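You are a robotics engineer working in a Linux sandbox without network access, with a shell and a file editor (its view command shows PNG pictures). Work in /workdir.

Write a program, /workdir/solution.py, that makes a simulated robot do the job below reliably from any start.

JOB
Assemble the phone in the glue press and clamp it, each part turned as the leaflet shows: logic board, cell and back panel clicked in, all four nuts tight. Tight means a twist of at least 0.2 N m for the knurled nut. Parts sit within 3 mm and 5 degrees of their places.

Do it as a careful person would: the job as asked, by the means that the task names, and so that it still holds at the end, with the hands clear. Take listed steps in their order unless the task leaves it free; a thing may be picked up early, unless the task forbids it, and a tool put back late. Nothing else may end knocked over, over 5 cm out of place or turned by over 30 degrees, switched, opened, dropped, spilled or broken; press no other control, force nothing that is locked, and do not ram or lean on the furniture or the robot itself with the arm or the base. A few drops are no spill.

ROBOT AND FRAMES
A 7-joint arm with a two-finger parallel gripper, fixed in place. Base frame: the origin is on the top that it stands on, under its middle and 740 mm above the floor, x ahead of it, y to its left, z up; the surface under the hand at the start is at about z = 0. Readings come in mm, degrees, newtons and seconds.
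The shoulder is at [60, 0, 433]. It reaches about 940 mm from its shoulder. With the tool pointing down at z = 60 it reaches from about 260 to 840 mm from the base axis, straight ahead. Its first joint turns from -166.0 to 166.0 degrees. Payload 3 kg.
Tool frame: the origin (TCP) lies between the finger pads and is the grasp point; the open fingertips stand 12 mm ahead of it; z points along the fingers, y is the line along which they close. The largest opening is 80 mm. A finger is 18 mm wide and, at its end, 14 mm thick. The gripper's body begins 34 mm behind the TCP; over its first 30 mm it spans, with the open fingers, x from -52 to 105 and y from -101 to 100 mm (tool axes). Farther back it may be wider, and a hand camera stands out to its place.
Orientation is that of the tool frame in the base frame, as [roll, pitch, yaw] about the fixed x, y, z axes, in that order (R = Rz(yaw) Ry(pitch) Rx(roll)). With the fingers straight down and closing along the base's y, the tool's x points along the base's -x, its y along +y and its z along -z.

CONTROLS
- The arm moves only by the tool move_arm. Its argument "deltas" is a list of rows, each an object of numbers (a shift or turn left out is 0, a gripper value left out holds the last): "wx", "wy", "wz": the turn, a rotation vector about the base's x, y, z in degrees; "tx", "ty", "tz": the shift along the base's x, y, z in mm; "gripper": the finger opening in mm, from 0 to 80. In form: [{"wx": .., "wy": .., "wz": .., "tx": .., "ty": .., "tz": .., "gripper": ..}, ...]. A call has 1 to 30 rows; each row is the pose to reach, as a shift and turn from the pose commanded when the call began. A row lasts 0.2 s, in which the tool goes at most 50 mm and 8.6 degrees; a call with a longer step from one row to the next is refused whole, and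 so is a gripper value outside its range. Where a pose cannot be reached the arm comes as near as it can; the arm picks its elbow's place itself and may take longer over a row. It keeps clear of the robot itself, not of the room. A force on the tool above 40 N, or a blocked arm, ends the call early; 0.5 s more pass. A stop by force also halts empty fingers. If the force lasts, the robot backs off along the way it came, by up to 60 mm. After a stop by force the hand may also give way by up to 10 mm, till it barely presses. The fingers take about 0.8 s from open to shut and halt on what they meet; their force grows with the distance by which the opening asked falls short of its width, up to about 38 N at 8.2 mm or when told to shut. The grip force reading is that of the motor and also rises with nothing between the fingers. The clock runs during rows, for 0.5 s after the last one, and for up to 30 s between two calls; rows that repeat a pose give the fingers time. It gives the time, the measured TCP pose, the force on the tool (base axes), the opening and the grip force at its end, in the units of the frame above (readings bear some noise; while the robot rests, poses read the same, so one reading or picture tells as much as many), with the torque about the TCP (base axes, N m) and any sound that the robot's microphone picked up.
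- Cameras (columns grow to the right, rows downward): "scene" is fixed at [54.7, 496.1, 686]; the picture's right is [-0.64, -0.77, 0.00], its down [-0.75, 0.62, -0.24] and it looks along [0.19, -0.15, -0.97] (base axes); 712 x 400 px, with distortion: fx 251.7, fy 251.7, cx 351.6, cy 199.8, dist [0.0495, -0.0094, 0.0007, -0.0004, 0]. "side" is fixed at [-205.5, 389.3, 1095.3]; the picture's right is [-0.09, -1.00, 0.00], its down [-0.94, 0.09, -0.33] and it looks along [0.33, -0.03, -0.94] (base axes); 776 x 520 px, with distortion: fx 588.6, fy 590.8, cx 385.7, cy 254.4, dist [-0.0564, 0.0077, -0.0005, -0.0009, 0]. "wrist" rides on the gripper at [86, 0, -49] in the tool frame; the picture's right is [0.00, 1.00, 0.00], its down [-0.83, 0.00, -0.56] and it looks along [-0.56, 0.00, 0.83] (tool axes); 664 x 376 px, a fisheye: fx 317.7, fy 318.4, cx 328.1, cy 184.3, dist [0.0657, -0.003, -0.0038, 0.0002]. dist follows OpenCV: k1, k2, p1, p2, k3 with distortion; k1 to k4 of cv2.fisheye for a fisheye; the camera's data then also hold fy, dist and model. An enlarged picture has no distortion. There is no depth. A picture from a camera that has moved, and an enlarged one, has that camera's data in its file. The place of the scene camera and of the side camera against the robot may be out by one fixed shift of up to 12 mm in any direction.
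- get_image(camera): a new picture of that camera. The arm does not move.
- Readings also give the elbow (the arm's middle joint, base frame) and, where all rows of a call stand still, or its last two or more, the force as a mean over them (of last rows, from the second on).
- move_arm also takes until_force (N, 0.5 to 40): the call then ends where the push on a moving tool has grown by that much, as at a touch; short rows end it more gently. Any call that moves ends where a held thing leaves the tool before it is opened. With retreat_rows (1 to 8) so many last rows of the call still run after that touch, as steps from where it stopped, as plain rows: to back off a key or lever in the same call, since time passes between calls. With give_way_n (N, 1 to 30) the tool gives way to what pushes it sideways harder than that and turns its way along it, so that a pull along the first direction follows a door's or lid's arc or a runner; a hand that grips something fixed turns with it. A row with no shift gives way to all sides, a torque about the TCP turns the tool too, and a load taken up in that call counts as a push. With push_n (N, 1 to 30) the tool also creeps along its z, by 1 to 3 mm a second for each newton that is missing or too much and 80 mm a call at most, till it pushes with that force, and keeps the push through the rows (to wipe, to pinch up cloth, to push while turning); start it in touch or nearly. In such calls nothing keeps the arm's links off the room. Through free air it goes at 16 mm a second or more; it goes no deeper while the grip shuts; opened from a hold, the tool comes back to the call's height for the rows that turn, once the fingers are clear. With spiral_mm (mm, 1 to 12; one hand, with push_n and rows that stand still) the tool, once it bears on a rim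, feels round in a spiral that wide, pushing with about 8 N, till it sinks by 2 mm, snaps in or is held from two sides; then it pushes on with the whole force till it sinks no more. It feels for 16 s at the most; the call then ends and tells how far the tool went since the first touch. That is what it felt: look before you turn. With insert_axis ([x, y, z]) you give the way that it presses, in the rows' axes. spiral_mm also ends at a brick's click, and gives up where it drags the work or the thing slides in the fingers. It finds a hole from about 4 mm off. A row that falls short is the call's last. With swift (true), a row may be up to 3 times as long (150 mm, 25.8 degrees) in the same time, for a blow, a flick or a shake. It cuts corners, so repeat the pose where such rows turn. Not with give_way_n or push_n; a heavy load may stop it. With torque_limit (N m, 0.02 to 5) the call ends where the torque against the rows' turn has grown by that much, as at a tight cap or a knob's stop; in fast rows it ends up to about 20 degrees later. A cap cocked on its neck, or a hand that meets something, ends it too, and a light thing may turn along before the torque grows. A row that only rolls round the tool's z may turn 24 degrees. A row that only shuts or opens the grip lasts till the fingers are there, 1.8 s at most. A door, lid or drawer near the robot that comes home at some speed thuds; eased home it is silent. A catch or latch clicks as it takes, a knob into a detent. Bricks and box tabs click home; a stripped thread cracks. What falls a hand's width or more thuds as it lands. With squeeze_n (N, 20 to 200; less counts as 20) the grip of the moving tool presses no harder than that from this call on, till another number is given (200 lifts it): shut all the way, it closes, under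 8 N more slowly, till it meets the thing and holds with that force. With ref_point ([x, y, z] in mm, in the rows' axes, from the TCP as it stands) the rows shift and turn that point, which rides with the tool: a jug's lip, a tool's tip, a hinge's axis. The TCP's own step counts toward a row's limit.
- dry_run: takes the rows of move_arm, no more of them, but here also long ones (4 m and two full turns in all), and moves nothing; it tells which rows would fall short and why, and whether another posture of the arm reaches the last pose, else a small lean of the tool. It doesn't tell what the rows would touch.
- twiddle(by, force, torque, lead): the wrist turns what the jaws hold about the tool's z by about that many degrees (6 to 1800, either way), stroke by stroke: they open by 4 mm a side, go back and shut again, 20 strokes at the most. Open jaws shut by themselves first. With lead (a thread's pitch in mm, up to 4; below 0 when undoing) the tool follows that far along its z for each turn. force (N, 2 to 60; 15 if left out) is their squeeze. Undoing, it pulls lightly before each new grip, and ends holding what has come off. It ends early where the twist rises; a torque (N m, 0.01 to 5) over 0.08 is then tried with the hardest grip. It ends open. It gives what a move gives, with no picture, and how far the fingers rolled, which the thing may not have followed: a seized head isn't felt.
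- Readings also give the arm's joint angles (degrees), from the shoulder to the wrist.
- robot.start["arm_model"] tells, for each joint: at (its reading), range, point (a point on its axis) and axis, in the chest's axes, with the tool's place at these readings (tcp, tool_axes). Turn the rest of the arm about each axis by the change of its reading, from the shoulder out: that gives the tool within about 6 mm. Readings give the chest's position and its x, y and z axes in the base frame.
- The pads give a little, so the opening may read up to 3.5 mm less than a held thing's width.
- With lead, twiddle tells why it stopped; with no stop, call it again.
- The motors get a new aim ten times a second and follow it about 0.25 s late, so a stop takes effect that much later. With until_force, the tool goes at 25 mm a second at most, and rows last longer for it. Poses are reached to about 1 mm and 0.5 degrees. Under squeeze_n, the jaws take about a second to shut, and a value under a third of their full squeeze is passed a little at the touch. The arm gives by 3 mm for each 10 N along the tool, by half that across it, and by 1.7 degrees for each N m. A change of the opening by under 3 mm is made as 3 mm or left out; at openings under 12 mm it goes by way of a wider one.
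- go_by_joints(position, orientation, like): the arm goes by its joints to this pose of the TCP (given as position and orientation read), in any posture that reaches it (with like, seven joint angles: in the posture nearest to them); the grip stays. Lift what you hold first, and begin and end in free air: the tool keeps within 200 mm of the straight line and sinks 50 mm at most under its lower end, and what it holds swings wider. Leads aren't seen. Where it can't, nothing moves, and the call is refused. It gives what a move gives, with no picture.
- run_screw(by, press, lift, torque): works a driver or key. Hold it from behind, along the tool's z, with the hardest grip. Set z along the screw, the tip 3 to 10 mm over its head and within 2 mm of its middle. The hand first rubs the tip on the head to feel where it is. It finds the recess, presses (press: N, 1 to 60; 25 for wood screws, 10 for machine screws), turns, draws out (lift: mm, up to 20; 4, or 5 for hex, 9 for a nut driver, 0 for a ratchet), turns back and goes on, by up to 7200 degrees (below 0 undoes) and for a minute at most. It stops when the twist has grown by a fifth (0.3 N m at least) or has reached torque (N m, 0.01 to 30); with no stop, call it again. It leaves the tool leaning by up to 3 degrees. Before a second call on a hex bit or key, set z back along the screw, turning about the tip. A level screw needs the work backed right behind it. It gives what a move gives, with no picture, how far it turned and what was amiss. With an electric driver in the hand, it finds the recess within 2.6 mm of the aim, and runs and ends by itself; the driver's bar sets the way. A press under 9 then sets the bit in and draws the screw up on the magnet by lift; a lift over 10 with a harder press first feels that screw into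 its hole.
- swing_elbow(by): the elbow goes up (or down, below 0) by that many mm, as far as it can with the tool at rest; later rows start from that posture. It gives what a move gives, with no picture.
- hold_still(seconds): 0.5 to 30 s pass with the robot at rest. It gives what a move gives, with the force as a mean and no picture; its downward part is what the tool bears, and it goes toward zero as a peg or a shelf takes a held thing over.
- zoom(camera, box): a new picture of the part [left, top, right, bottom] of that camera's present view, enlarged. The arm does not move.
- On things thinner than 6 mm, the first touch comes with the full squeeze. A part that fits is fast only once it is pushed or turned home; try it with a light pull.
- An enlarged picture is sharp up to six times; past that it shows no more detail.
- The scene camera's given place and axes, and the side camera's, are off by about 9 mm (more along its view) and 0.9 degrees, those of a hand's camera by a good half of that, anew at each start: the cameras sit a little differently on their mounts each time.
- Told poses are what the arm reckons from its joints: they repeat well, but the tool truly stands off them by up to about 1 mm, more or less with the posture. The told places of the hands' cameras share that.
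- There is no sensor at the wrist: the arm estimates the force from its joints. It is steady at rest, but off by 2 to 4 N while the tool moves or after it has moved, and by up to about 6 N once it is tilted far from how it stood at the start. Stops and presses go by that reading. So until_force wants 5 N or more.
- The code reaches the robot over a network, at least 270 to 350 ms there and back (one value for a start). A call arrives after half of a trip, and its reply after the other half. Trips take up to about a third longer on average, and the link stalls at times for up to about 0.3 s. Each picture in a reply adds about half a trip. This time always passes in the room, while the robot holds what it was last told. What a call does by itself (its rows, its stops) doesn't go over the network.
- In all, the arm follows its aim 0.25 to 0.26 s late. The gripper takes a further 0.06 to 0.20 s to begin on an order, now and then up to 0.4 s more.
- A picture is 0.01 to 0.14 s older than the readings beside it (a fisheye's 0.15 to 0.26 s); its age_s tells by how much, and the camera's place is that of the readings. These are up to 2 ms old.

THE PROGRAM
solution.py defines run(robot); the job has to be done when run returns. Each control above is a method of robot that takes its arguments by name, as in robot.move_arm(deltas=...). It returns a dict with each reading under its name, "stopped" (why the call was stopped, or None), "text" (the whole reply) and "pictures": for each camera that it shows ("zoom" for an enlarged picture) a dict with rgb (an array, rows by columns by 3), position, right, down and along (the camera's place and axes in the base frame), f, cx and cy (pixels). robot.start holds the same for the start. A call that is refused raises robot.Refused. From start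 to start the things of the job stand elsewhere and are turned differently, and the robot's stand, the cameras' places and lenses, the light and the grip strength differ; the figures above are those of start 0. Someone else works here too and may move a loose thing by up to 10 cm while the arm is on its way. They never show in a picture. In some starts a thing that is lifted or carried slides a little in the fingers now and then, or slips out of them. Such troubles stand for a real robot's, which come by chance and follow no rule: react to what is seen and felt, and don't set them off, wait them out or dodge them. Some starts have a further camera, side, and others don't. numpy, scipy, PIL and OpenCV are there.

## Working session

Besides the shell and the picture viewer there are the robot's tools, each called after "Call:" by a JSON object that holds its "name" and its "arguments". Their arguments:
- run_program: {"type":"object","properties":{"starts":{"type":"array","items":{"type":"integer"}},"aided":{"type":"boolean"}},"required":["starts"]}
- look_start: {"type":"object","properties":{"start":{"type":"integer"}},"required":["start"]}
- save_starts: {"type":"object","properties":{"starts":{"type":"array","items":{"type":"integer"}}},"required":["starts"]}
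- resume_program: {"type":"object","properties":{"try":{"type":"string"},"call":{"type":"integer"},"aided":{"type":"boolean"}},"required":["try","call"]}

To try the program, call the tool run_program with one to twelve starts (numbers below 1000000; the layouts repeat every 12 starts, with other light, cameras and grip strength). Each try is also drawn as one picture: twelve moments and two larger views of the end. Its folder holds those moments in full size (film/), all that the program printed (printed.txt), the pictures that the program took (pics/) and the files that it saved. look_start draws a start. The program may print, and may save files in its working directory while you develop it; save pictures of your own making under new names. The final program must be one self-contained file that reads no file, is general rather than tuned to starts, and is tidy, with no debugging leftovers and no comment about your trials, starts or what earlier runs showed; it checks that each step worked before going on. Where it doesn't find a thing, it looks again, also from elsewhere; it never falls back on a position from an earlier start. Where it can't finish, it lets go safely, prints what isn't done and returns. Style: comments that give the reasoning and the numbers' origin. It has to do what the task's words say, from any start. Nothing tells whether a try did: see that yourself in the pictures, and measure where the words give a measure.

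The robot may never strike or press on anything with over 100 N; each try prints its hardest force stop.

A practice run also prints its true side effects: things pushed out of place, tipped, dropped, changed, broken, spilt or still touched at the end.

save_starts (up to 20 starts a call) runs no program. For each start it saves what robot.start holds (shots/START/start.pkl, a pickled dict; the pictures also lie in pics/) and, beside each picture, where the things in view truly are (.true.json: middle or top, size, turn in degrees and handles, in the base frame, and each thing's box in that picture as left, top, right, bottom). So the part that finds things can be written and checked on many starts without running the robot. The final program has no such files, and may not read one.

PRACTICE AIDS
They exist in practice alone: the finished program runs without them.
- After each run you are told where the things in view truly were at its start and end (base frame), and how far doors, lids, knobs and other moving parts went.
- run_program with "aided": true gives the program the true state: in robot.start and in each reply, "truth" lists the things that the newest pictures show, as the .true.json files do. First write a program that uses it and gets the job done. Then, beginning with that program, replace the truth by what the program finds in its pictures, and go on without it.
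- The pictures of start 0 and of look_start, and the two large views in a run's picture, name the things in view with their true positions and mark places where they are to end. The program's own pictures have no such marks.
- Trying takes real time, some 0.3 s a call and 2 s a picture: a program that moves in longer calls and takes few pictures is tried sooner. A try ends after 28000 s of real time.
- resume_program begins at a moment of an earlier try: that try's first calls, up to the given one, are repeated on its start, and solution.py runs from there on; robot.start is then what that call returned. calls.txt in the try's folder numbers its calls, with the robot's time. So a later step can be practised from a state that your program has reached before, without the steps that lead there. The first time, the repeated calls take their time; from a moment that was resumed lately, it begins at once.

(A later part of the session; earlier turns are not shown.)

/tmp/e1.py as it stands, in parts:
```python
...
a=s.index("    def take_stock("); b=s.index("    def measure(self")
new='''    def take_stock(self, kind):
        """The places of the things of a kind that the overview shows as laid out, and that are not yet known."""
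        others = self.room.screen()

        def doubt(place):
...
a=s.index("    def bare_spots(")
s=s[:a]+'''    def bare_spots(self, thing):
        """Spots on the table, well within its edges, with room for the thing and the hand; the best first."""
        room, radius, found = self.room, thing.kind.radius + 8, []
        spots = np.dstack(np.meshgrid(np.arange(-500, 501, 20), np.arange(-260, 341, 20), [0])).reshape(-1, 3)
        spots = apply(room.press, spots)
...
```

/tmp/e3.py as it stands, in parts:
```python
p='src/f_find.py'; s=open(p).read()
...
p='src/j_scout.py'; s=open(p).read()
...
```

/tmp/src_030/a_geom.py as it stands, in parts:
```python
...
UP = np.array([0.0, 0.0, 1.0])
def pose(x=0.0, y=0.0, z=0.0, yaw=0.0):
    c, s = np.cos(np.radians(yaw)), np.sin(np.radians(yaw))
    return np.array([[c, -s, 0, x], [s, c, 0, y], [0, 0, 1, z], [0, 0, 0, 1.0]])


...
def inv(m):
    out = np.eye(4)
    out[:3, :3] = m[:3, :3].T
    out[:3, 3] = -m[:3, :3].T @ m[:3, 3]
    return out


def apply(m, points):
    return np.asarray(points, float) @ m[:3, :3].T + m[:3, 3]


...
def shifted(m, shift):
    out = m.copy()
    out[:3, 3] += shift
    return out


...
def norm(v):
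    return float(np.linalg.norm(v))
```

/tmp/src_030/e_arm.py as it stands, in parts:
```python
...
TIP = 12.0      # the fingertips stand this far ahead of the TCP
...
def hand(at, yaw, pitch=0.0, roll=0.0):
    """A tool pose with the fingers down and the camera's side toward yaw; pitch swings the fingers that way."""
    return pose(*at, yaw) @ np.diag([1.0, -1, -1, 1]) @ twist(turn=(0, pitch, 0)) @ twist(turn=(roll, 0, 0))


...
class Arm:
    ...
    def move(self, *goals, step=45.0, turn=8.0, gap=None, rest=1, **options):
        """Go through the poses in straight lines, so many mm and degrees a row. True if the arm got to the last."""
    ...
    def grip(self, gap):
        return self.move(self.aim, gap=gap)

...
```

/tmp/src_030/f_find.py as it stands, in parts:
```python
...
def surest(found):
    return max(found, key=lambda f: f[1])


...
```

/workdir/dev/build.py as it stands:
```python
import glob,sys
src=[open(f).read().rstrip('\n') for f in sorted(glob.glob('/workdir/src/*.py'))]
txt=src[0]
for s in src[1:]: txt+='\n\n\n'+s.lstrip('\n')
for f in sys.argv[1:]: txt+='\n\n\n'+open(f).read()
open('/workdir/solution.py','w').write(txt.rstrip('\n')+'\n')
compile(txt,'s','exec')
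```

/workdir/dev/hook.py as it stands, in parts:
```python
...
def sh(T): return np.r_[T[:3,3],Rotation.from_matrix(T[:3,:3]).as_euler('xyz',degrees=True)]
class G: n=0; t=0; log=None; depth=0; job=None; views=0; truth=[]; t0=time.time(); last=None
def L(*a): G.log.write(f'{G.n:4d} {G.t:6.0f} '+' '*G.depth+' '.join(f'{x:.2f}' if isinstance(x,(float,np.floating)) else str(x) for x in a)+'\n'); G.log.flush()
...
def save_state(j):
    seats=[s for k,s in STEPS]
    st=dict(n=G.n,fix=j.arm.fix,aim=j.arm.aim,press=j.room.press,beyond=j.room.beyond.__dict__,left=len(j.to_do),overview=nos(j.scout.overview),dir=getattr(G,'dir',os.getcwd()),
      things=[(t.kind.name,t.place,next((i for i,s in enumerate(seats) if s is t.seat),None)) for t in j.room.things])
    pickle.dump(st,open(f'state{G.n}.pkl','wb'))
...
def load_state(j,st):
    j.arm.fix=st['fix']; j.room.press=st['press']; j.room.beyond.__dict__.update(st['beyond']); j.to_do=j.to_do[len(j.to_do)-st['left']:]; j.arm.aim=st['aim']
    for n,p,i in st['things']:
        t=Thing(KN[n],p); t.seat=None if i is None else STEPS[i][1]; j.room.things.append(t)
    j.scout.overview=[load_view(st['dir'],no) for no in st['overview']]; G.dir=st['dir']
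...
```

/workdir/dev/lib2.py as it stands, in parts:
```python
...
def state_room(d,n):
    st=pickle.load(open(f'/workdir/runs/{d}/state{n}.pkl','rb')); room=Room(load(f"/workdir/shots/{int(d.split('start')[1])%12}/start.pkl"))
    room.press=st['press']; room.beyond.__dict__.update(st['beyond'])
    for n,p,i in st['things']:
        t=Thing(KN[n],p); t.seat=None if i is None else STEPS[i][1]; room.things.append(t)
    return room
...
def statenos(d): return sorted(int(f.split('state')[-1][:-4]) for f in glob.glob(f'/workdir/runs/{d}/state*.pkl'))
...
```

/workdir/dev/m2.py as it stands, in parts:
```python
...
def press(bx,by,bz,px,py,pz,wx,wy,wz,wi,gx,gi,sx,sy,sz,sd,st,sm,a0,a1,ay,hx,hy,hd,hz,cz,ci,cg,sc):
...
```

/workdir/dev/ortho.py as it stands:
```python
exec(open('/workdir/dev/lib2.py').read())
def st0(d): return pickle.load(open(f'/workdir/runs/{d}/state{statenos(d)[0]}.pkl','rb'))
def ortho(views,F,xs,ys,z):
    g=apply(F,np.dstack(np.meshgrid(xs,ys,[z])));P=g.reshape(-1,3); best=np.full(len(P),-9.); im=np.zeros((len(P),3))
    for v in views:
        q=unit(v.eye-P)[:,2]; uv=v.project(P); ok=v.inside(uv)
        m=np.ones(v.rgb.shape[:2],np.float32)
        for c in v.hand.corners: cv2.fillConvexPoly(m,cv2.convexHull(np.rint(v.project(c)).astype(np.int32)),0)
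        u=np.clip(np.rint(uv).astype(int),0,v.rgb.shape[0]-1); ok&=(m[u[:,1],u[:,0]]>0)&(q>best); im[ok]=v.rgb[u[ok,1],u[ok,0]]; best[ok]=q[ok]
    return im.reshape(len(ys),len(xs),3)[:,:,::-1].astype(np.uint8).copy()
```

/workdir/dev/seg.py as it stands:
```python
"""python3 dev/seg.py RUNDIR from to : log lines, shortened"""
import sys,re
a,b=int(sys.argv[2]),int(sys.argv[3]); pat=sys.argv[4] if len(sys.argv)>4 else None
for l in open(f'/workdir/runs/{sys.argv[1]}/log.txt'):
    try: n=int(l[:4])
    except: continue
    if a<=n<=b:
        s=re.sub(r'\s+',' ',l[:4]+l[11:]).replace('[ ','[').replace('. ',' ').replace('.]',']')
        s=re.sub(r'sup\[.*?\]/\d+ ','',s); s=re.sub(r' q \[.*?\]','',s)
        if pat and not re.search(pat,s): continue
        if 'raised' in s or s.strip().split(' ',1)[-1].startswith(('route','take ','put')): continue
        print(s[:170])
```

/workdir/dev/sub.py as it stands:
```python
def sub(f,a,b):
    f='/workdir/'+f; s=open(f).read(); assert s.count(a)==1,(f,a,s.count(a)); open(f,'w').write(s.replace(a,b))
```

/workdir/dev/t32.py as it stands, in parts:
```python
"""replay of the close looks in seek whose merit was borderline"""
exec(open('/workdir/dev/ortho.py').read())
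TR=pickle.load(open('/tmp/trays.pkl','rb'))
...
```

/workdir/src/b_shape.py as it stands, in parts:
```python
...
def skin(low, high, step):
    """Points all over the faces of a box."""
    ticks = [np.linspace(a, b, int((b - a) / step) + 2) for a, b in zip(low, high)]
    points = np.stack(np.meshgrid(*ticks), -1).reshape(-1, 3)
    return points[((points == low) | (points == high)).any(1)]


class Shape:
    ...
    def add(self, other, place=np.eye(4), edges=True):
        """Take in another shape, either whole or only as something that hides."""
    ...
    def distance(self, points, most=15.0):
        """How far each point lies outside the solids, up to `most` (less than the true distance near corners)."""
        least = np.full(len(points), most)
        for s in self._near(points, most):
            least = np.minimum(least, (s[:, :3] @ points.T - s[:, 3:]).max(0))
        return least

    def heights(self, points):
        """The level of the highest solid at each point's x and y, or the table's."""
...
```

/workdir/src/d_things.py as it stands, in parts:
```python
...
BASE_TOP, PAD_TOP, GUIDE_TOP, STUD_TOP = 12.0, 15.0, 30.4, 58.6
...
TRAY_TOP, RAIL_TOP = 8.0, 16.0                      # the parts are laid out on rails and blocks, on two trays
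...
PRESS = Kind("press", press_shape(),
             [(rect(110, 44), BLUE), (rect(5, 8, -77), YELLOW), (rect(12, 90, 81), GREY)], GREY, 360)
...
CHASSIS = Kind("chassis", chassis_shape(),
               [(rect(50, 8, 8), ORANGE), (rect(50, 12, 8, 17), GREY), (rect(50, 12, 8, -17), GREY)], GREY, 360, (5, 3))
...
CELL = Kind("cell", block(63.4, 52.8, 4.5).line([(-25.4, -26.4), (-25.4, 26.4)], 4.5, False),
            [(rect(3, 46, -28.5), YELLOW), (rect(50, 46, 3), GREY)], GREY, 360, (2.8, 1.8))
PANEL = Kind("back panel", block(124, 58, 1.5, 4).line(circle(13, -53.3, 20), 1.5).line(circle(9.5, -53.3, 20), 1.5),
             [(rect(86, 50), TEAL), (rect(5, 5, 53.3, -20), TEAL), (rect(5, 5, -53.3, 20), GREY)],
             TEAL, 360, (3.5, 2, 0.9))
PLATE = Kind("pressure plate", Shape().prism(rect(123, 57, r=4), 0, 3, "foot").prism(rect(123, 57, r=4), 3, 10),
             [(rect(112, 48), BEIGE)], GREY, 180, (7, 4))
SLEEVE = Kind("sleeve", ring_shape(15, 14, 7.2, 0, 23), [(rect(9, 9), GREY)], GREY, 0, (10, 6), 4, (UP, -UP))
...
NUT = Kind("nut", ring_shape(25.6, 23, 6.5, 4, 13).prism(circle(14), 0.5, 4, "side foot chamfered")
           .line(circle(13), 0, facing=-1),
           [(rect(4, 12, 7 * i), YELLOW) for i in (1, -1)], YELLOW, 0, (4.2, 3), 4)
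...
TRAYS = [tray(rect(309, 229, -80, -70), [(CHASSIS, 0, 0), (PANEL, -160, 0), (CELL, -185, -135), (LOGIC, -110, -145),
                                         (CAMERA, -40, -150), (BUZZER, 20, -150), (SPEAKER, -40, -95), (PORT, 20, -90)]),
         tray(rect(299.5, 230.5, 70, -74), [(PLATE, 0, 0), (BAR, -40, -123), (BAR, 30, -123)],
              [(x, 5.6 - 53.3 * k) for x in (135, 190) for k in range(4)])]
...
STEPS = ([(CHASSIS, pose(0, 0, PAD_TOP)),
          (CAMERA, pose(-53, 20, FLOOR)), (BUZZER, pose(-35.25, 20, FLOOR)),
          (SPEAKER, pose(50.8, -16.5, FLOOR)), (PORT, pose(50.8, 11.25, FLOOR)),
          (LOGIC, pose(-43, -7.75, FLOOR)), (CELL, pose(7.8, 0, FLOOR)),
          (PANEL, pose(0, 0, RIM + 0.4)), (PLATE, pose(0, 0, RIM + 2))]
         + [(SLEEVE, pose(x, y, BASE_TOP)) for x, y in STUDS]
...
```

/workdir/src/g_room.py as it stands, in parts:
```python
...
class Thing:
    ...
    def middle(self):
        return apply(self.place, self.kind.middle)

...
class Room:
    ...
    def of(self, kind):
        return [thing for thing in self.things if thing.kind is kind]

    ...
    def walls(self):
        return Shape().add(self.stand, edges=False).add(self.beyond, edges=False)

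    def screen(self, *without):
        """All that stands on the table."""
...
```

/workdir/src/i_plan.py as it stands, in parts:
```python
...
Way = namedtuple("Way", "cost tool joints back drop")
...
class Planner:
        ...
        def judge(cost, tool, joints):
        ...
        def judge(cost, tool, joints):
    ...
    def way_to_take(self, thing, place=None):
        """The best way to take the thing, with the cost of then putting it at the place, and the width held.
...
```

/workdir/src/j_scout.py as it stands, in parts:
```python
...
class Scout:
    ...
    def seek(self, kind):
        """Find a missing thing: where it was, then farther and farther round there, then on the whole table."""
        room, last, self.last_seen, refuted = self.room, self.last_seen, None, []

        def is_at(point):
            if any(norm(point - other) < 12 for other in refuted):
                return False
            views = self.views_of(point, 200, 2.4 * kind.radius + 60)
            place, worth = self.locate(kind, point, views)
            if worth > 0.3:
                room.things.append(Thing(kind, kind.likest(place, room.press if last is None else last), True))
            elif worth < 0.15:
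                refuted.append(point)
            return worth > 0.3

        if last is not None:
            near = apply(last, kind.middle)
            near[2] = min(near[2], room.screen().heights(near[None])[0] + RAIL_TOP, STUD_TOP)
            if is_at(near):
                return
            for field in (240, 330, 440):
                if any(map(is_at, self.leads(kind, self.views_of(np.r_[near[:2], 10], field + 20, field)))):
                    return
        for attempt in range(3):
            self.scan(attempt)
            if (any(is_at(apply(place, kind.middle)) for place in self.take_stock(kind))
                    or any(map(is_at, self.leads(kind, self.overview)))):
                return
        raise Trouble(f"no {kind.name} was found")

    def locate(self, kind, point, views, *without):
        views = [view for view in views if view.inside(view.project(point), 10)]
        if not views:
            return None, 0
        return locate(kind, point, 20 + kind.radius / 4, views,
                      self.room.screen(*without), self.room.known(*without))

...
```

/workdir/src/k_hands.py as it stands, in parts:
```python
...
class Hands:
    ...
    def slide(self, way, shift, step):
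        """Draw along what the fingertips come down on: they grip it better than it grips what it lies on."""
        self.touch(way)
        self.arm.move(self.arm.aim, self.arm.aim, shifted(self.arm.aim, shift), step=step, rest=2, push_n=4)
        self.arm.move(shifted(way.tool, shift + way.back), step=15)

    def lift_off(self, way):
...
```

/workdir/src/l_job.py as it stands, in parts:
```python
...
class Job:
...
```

```bash
cd /workdir && cat > /tmp/e.py <<'E'
exec(open('dev/sub.py').read())
sub('src/j_scout.py','''            place, worth = self.locate(kind, point, views)
            if worth > 0.3:
''','''            place, worth = self.locate(kind, point, views)
            if 0.05 < worth < 0.3:
                # It may lie just beyond the search's reach. Or its edges run along known ones: then a clean fit counts.
                place, worth = surest([(place, worth), self.locate(kind, apply(place, kind.middle), views)])
                worth += max(0, judge(kind, place, views, room.screen(), (1, 1, 1, 2, 2, 2), 2)[1] - 0.5)
            if worth > 0.3:
''')
sub('src/j_scout.py','''near[2] = min(near[2], room.screen().heights(near[None])[0] + RAIL_TOP, STUD_TOP)''','''near[2] = min(near[2], room.screen().heights(near[None])[0] + 12, STUD_TOP)''')
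E
python3 /tmp/e.py; python3 dev/seg.py 030_start51 881 1010 'seek ->|way_to|trouble|slide|touch|measure|settle' | head -14; echo; python3 dev/seg.py 030_start59 805 830 'DROP|seek|locate|trouble|measure' | head; echo;  python3 dev/seg.py 030_start49 1455 1475 'DROP|seek|locate|trouble|measure' | head -5; python3 dev/seg.py 030_start48 1040 1060 'DROP|seek|locate|trouble|measure' | head -4; python3 dev/seg.py 030_start52 543 547
```

```text
 921 seek -> FOUND [467 398 8] 90 TRUE [505 188 19] t91 y147 sure 0.00 [135s] 
 921 way_to_take -> cost 12.4 lean 50 drop 0.0 w 15.09 [-10 -4 6 0 -40 -160] 
 924 measure -> True [924] [477.61 403.48 6.34 -60.36 64.13 150.8 ] sure 0.45 TRUE [505 188 19] t91 y147 
 924 way_to_take -> cost 13.4 lean 23 drop 0.0 w 15.09 [-10 -4 15 -180 -55 20] 
 928 measure -> False [924, 928] [477.61 403.48 6.34 -60.36 64.13 150.8 ] sure 0.44 TRUE [505 188 19] t91 y147 
 930 measure -> False [924, 928, 930] [477.61 403.48 6.34 -60.36 64.13 150.8 ] sure 0.33 TRUE [505 188 19] t91 y147 [4s] 
 930 measure -> False [930] [477.61 403.48 6.34 -60.36 64.13 150.8 ] sure 0.27 TRUE [505 188 19] t91 y147 
 930 trouble: it is not where it was seen 
 944 seek -> FOUND [585 375 16] 87 TRUE [505 188 19] t91 y147 sure 0.00 [40s] 
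 944 way_to_take -> cost 9.8 lean 51 drop 0.0 w 15.09 [-10 -2 15 -180 36 -170] 
 947 measure -> True [947] [596.59 365.75 8.48 -124.1 75.25 22.4 ] sure 0.53 TRUE [505 188 19] t91 y147 
 947 way_to_take -> cost 10.7 lean 49 drop 0.0 w 15.09 [-10 -2 8 -0 -33 -170] 
 951 measure -> True [947, 951] [595.31 368.39 16.07 -89.33 77.62 55.09] sure 0.61 TRUE [505 188 19] t91 y147 [5s] 
 951 way_to_take -> cost 10.5 lean 50 drop 0.0 w 15.09 [-10 -2 6 -0 -40 -170] 

 805 ## DROPPED sleeve from [384 168 85] press [39 -47 24] TRUE [386.0, 126.0, 24.0] t 0 y -118.00 805 
 805 seek sleeve [384.63 167.7 73.35] 
 809 locate -> [807, 809] [384 168 16] [401 156 7] t115 merit 0.00 TRUE [386 126 24] t0 y-118 
 813 locate -> [811, 813] [527 295 17] [526 286 38] t38 merit 0.38 TRUE [505 113 24] t0 y-9 
 813 locate -> [811, 813] [481 324 27] [477 310 45] t38 merit 0.27 TRUE [505 113 24] t0 y-9 
 813 locate -> [811, 813] [380 89 16] [390 97 24] t96 merit 0.00 TRUE [386 126 24] t0 y-118 
 813 locate -> [811, 813] [382 120 16] [379 125 0] t23 merit -0.00 TRUE [386 126 24] t0 y-118 
 813 locate -> [811, 813] [499 214 16] [508 215 5] t113 merit -0.01 TRUE [505 113 24] t0 y-9 [4s] 
 813 locate -> [811, 813] [345 99 16] [347 101 7] t77 merit 0.00 TRUE [386 126 24] t0 y-118 
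 813 locate -> [811, 813] [431 157 16] [446 143 21] t79 merit 0.00 TRUE [386 126 24] t0 y-118 

1455 ## DROPPED nut from [439 320 99] press [-37 47 58] TRUE [506.0, 113.0, 58.0] t 0 y -73.00 1455 
1455 seek nut [440.83 326.07 98.66] 
1459 locate -> [1457, 1459] [439 320 16] [453 322 6] t66 merit -0.01 TRUE [506 113 58] t0 y-73 
1471 locate -> [1469, 1471] [221 409 16] [231 405 32] t96 merit 0.38 TRUE [506 113 58] t0 y-73 
1471 locate -> [1469, 1471] [283 471 16] [290 462 35] t96 merit 0.48 TRUE [506 113 58] t0 y-73 
1040 ## DROPPED nut from [184 439 84] press [160 -181 6] TRUE [51.0, 241.0, 7.0] t 0 y 12.00 1040 
1040 seek nut [184.49 439.01 77.43] 
1044 locate -> [1042, 1044] [184 439 59] [207 449 60] t79 merit 0.01 TRUE [51 241 7] t0 y12 
1056 locate -> [1054, 1056] [-173 382 89] [-175 377 68] t150 merit 0.44 TRUE [51 241 7] t0 y12 
 543 measure -> True [541, 543] [422.18 -369.75 1.85 -179.49 0.1 157.97] sure 0.72 TRUE [422 -369 1] t180 y158 
 545  move_arm along as the tool got [417.3 -368.5 37.8] [0.4 0.2 -1.6] gap 65.00 
 546  move_arm along as the tool got [417.1 -368.3 37.7] [-0.2 0.4 -1.4] gap 65.00 
 547 trouble: the fingers met something beside it 
```

```bash
cd /workdir && cat > /tmp/e.py <<'E'
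exec(open('dev/sub.py').read())
sub('src/k_hands.py','''        self.arm.move(self.arm.aim, self.arm.aim, shifted(self.arm.aim, shift), step=step, rest=2, push_n=4)
        self.arm.move(shifted(way.tool, shift + way.back), step=15)
''','''        start = self.arm.aim
        self.arm.move(start, start, shifted(start, shift), step=step, rest=2, push_n=4, until_force=20)
        self.arm.move(shifted(way.tool, (self.arm.aim - start)[:3, 3] * (1, 1, 0) + way.back), step=15)
''')
sub('dev/hook.py',"press=j.room.press,","press=j.room.press,trays=j.room.trays.__dict__,")
sub('dev/hook.py',"j.room.press=st['press'];","j.room.press=st['press']; j.room.trays.__dict__.update(st.get('trays',{}));")
sub('dev/lib2.py',"room.press=st['press'];","room.press=st['press']; room.trays.__dict__.update(st.get('trays',{}));")
E
python3 /tmp/e.py; cat > dev/x.py <<'E'
def workx(j):
    G.job=j; h,a=j.hands,j.arm; a.grip(0)
    for x,y,yaw,sx,sy,step in [(10,0,0,-20,0,3),(20,10,0,35,0,3),(0,0,90,0,-40,3),(44.8,-16.5,90,0,-3,.5),(44.8,-16.5,90,3,0,.5)]:
        tool=j.room.press@hand((x,y,(25 if x>40 else 20)+TIP),yaw)
        way=Way(0,tool,a.joints,UP*45,0); L('TRY',x,y,sx,sy)
        try: h.slide(way,j.room.press[:3,:3]@(sx,sy,0),step)
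        except Exception as e: L(repr(e))
        L(sh(inv(j.room.press)@a.tcp))
    j.to_do=[]
Job.work=workx
E
python3 dev/build.py dev/hook.py dev/x.py
```

```text
(no output)
```

Call:
{"name": "resume_program", "arguments": {"try": "028_start36", "call": 174, "aided": true}}

```text
start 36: the program ran to its end; ended at 430 s after 38 calls; force stops 0; side effects: none; picture: runs/032_start36/film.png
truly, at the start (base frame, mm): phone chassis middle [252.0, 654.0, 20.0], turned -77.0 degrees; rear camera middle [97.0, 659.0, 18.0], turned -77.0 degrees; buzzer motor middle [111.0, 600.0, 18.0], turned -77.0 degrees; ringer speaker middle [151.0, 671.0, 18.0], turned -77.0 degrees; port board middle [169.0, 614.0, 18.0], turned -77.0 degrees; pressure plate middle [351.0, 190.0, 21.0], turned -90.0 degrees; clamp bar middle [228.0, 230.0, 21.0], turned -90.0 degrees; clamp bar middle [228.0, 160.0, 21.0], turned -90.0 degrees; stop sleeve middle [326.0, -76.0, 12.0], turned 137.0 degrees; stop sleeve middle [296.0, 285.0, 12.0], turned 148.0 degrees; stop sleeve middle [299.0, 123.0, 20.0], turned 136.0 degrees; stop sleeve middle [65.0, 328.0, 12.0], turned 145.0 degrees; logic board middle [86.0, 728.0, 18.0], turned -77.0 degrees; pouch cell middle [79.0, 803.0, 18.0], turned -77.0 degrees; back panel middle [216.0, 809.0, 17.0], turned -77.0 degrees; knurled nut middle [51.0, 241.0, 7.0], turned 12.0 degrees
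truly, at the end (base frame, mm): phone chassis middle [231.0, 400.0, 19.0], turned -90.0 degrees; rear camera middle [250.0, 453.0, 20.0], turned -90.0 degrees; buzzer motor middle [250.0, 435.0, 20.0], turned -90.0 degrees; ringer speaker middle [217.0, 368.0, 22.0], turned -61.0 degrees; port board middle [169.0, 614.0, 18.0], turned -77.0 degrees; pressure plate middle [351.0, 190.0, 21.0], turned -90.0 degrees; clamp bar middle [228.0, 230.0, 21.0], turned -90.0 degrees; clamp bar middle [228.0, 160.0, 21.0], turned -90.0 degrees; stop sleeve middle [326.0, -76.0, 12.0], turned 137.0 degrees; stop sleeve middle [296.0, 285.0, 12.0], turned 148.0 degrees; stop sleeve middle [299.0, 123.0, 20.0], turned 136.0 degrees; stop sleeve middle [65.0, 328.0, 12.0], turned 145.0 degrees; logic board middle [86.0, 728.0, 18.0], turned -77.0 degrees; pouch cell middle [79.0, 803.0, 18.0], turned -77.0 degrees; back panel middle [216.0, 809.0, 17.0], turned -77.0 degrees; knurled nut middle [51.0, 241.0, 7.0], turned 12.0 degrees
```

```bash
cd /workdir; sed 's/  */ /g; s/: the force on.*now the[^[]*/ 40N /; s/move_arm stopped//; s/move_arm along as the tool got/touch/' runs/032_start36/log.txt | cut -c1-170; sed -n '175,215p' runs/032_start36/calls.txt | awk '{printf "%s:%s ",$1,$2}'
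```

```text
 176 339 TRY 10 0 -20 0
 176 339 slide [ 0.07 20. 0. ]
 180 351 . touch [232.3 390.5 30.3] [ 0.1 -1.2 1.5] gap 0.00
 181 353 . touch [232. 391. 30.3] [ 0.1 -1.3 1.4] gap 0.00
 181 353 touch -> 17.37 
 183 358 [ -9.39 0.21 75.77 -179.9 0. -0.11]
 183 358 TRY 20 10 35 0
 183 358 slide [ -0.12 -35. 0. ]
 187 368 . touch [242.1 380.7 30.6] [ 0.1 0. -0.4] gap 0.00
 188 370 . touch [242.1 380.7 30.6] [ 0. 0. -0.5] gap 0.00
 188 370 touch -> 17.67 
 189 373 . touch [241.6 368.3 30.6] [0.3 2.3 0.4] gap 0.00
 190 375 [ 33.18 8.85 77.17 -179.9 -0.2 -0.21]
 190 375 TRY 0 0 0 -40
 190 375 slide [-40. 0.13 0. ]
 194 386 . touch [231.1 401.2 30.4] [ 0.2 0.4 -0.1] gap 0.00
 195 389 . touch [231.1 401.1 30.5] [ 0.2 -0.1 0. ] gap 0.00
 195 389 touch -> 17.55 
 196 392 . touch [212.3 401.5 30.5] [2. 0.8 0.9] gap 0.00
 197 394 [ -0.23 -19.06 77.17 179.9 -0.2 89.99]
 197 394 TRY 44.80 -16.50 0 -3
 197 394 slide [-3. 0.01 0. ]
 201 404 . touch [214.9 356.9 37.5] [2.9 0.8 0.5] gap 0.00
 202 406 . touch [214.7 356.7 37.5] [2.6 0.7 0.7] gap 0.00
 202 406 touch -> 24.53 
 204 410 [ 45.67 -18.8 80.97 -179.8 0.4 89.89]
 204 410 TRY 44.80 -16.50 3 0
 204 410 slide [-0.01 -3. 0. ]
 208 420 . touch [215. 357. 37.4] [ 0.9 2.5 -0.5] gap 0.00
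 209 423 . touch [214.9 356.9 37.4] [-0.1 1.8 -0.4] gap 0.00
 209 423 touch -> 24.47 
 211 428 [ 48.77 -16.59 79.57 180. -0.1 90.39]
175:337.3 176:338.9 177:340.3 178:343.1 179:345.7 180:350.9 181:352.8 182:355.8 183:357.7 184:358.9 185:360.1 186:362.8 187:368.0 188:369.9 189:372.9 190:374.8 191:376.0 192:378.6 193:382.0 194:386.5 195:388.8 196:392.3 197:394.2 198:395.5 199:396.8 200:399.4 201:403.7 202:405.6 203:408.6 204:410.5 205:411.8 206:412.9 207:415.6 208:420.2 209:422.6 210:425.6 211:427.5 212:429.4 
```

```bash
cd /workdir && cat > /tmp/a.py <<'E'
exec(open('dev/ortho.py').read())
R=[]
for s in range(48,60):
    d=f'030_start{s}'; room=state_room(d,statenos(d)[0]); I=inv(room.press)
    c=sh(I@room.of(CHASSIS)[0].place@pose(-80,-70))[[0,1,5]].round(); p=sh(I@room.of(PLATE)[0].place@pose(70,-74))[[0,1,5]].round()
    far=[round(norm((room.of(k)[0].middle-room.chain.shoulder)[:2])) for k in (PANEL,CELL)]
    rr=[round(norm((t.middle-room.chain.shoulder)[:2])) for t in room.things if not t.kind.period]
    print(s%12,'shoulder',apply(I,room.chain.shoulder)[:2].round(),'tray',c,p,far,min(rr),max(rr),'min stand dist',round(min(room.stand.distance(t.middle[None],300)[0] for t in room.things if not t.kind.period)))
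    R+=[apply(I,t.middle)[:2] for t in room.things if not t.kind.period]
R=np.array(R); print(R.min(0),R.max(0))
E
python3 /tmp/a.py
```

```text
0 shoulder [ 400. -172.] tray [-315.  -65.   13.] [280.  45.   0.] [824, 803] 242 492 min stand dist 22
1 shoulder [ 357. -188.] tray [-325.   28.   -3.] [279.  46.   0.] [811, 805] 163 508 min stand dist 32
2 shoulder [ 389. -235.] tray [-272.    9.    6.] [279.  43.   0.] [808, 778] 315 555 min stand dist 220
3 shoulder [ 357. -189.] tray [-330.  -50.  -12.] [279.  45.   0.] [784, 806] 172 500 min stand dist 40
4 shoulder [ 342. -229.] tray [-307.   14.   21.] [307.  45.  -0.] [800, 738] 171 508 min stand dist 67
5 shoulder [ 359. -188.] tray [-335.   12.   21.] [277.  49.  -1.] [828, 775] 116 455 min stand dist 18
6 shoulder [ 358. -189.] tray [-309.   31.   24.] [272.  35.   2.] [809, 746] 267 437 min stand dist 101
7 shoulder [-199. -170.] tray [-326.   73.   -3.] [309. -65. -15.] [365, 299] 398 791 min stand dist 181
8 shoulder [-100. -171.] tray [-286.   58.    9.] [268. -70.  -5.] [397, 315] 358 679 min stand dist 261
9 shoulder [ 390. -232.] tray [-323.  -50.   14.] [280.  45.   0.] [840, 805] 225 574 min stand dist 77
10 shoulder [ 391. -229.] tray [-279.  -38.   -2.] [316.  33.  -2.] [792, 788] 208 494 min stand dist 68
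11 shoulder [ 359. -188.] tray [-287.  -49.    0.] [279.  46.   0.] [756, 754] 188 464 min stand dist 35
[ -65.28 -226.35] [535.89 310.55]
```

```bash
cd /workdir && cat > dev/t33.py <<'E'
"""planner on made-up layouts"""
exec(open('/workdir/dev/ortho.py').read())
rng=np.random.default_rng(int(sys.argv[1])); t0=time.time(); n=0
while time.time()-t0<float(sys.argv[2]):
    s=rng.choice([48,49,50,52,55,56]); d=f'030_start{s}'; room=state_room(d,statenos(d)[0]); P=room.press; room.things=[]; walls=room.walls().add(PRESS.shape,P,False); ok=True
    A=P@pose(rng.uniform(-335,-272),rng.uniform(-65,73),0,rng.uniform(-25,25))@pose(80,70)
    B=P@(pose(rng.uniform(272,316),rng.uniform(33,49),0,rng.uniform(-3,3)) if s<55 else pose(rng.uniform(268,316),rng.uniform(-70,50),0,rng.uniform(-15,15)))@pose(-70,74)
    for (shape,slots),T in zip(TRAYS,(A,B)):
        c=shape.corners[0]; pts=apply(T,skin(c.min(0),c.max(0),8))
        if min(walls.distance(pts).min()-3,room.beyond.distance(pts,40).min()-30)<0 and room.stand.distance(pts).min()>-25 or room.stand.distance(pts).min()<-25: ok=False
        room.trays.add(shape,T); room.things+=[Thing(k,T@pose(x,y,16)) for k,x,y in slots]
    if not ok or max(norm((t.middle-room.chain.shoulder)[:2]) for t in room.things)>842 or min(room.stand.distance(apply(t.place,t.kind.skin),30).min() for t in room.things)<20: continue
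    for k in [SLEEVE]*4+[NUT]*4:
        while True:
            T=P@pose(rng.uniform(-70,540),rng.uniform(-230,315)); pts=apply(T,k.skin); h=room.screen().heights(pts)
            if np.ptp(h)<.1 and h[0]<9 and room.stand.distance(T[None,:3,3]+5*UP,40)[0]>18 and room.beyond.distance(T[None,:3,3]+5*UP,60)[0]>25 and norm(T[:2,3]-(60,0))<800: room.things.append(Thing(k,shifted(T,UP*h[0]))); break
    n+=1; bad=[]
    for k,seat in STEPS:
        L=[t for t in room.of(k) if t.seat is None]; p=Planner(room); W=[p.way_to_take(t,P@seat)[0].cost for t in L]; t=L[int(np.argmin(W))]
        if min(W)>30:
            w=p.way_to_take(t)[0].cost
            bad.append(f'{k.name} base {t.middle[:2].round()} press {apply(inv(P),t.middle).round()} r {norm(t.middle[:2]-(60,0)):.0f} stand {room.stand.distance(t.middle[None],200)[0]:.0f} easel {room.beyond.distance(t.middle[None],200)[0]:.0f} cost {min(W):.0f} alone {w:.0f}')
            pickle.dump((d,[(x.kind.name,x.place,next((i for i,(_,q) in enumerate(STEPS) if q is x.seat),None)) for x in room.things],room.trays.__dict__,room.things.index(t)),open(f'/tmp/made_{sys.argv[1]}_{n}_{len(bad)}.pkl','wb'))
        t.place,t.seat=P@seat,seat
    print(n,f'L{s%12}',' | '.join(bad),flush=True)
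E
timeout 100 python3 dev/t33.py 1 40; cp -r src /tmp/src_033; python3 dev/build.py dev/hook.py && (nohup nice -n 19 python3 dev/t33.py 2 3600 > /tmp/made.txt 2>&1 &)
```

```text
1 L2 
2 L0 
3 L2 
```

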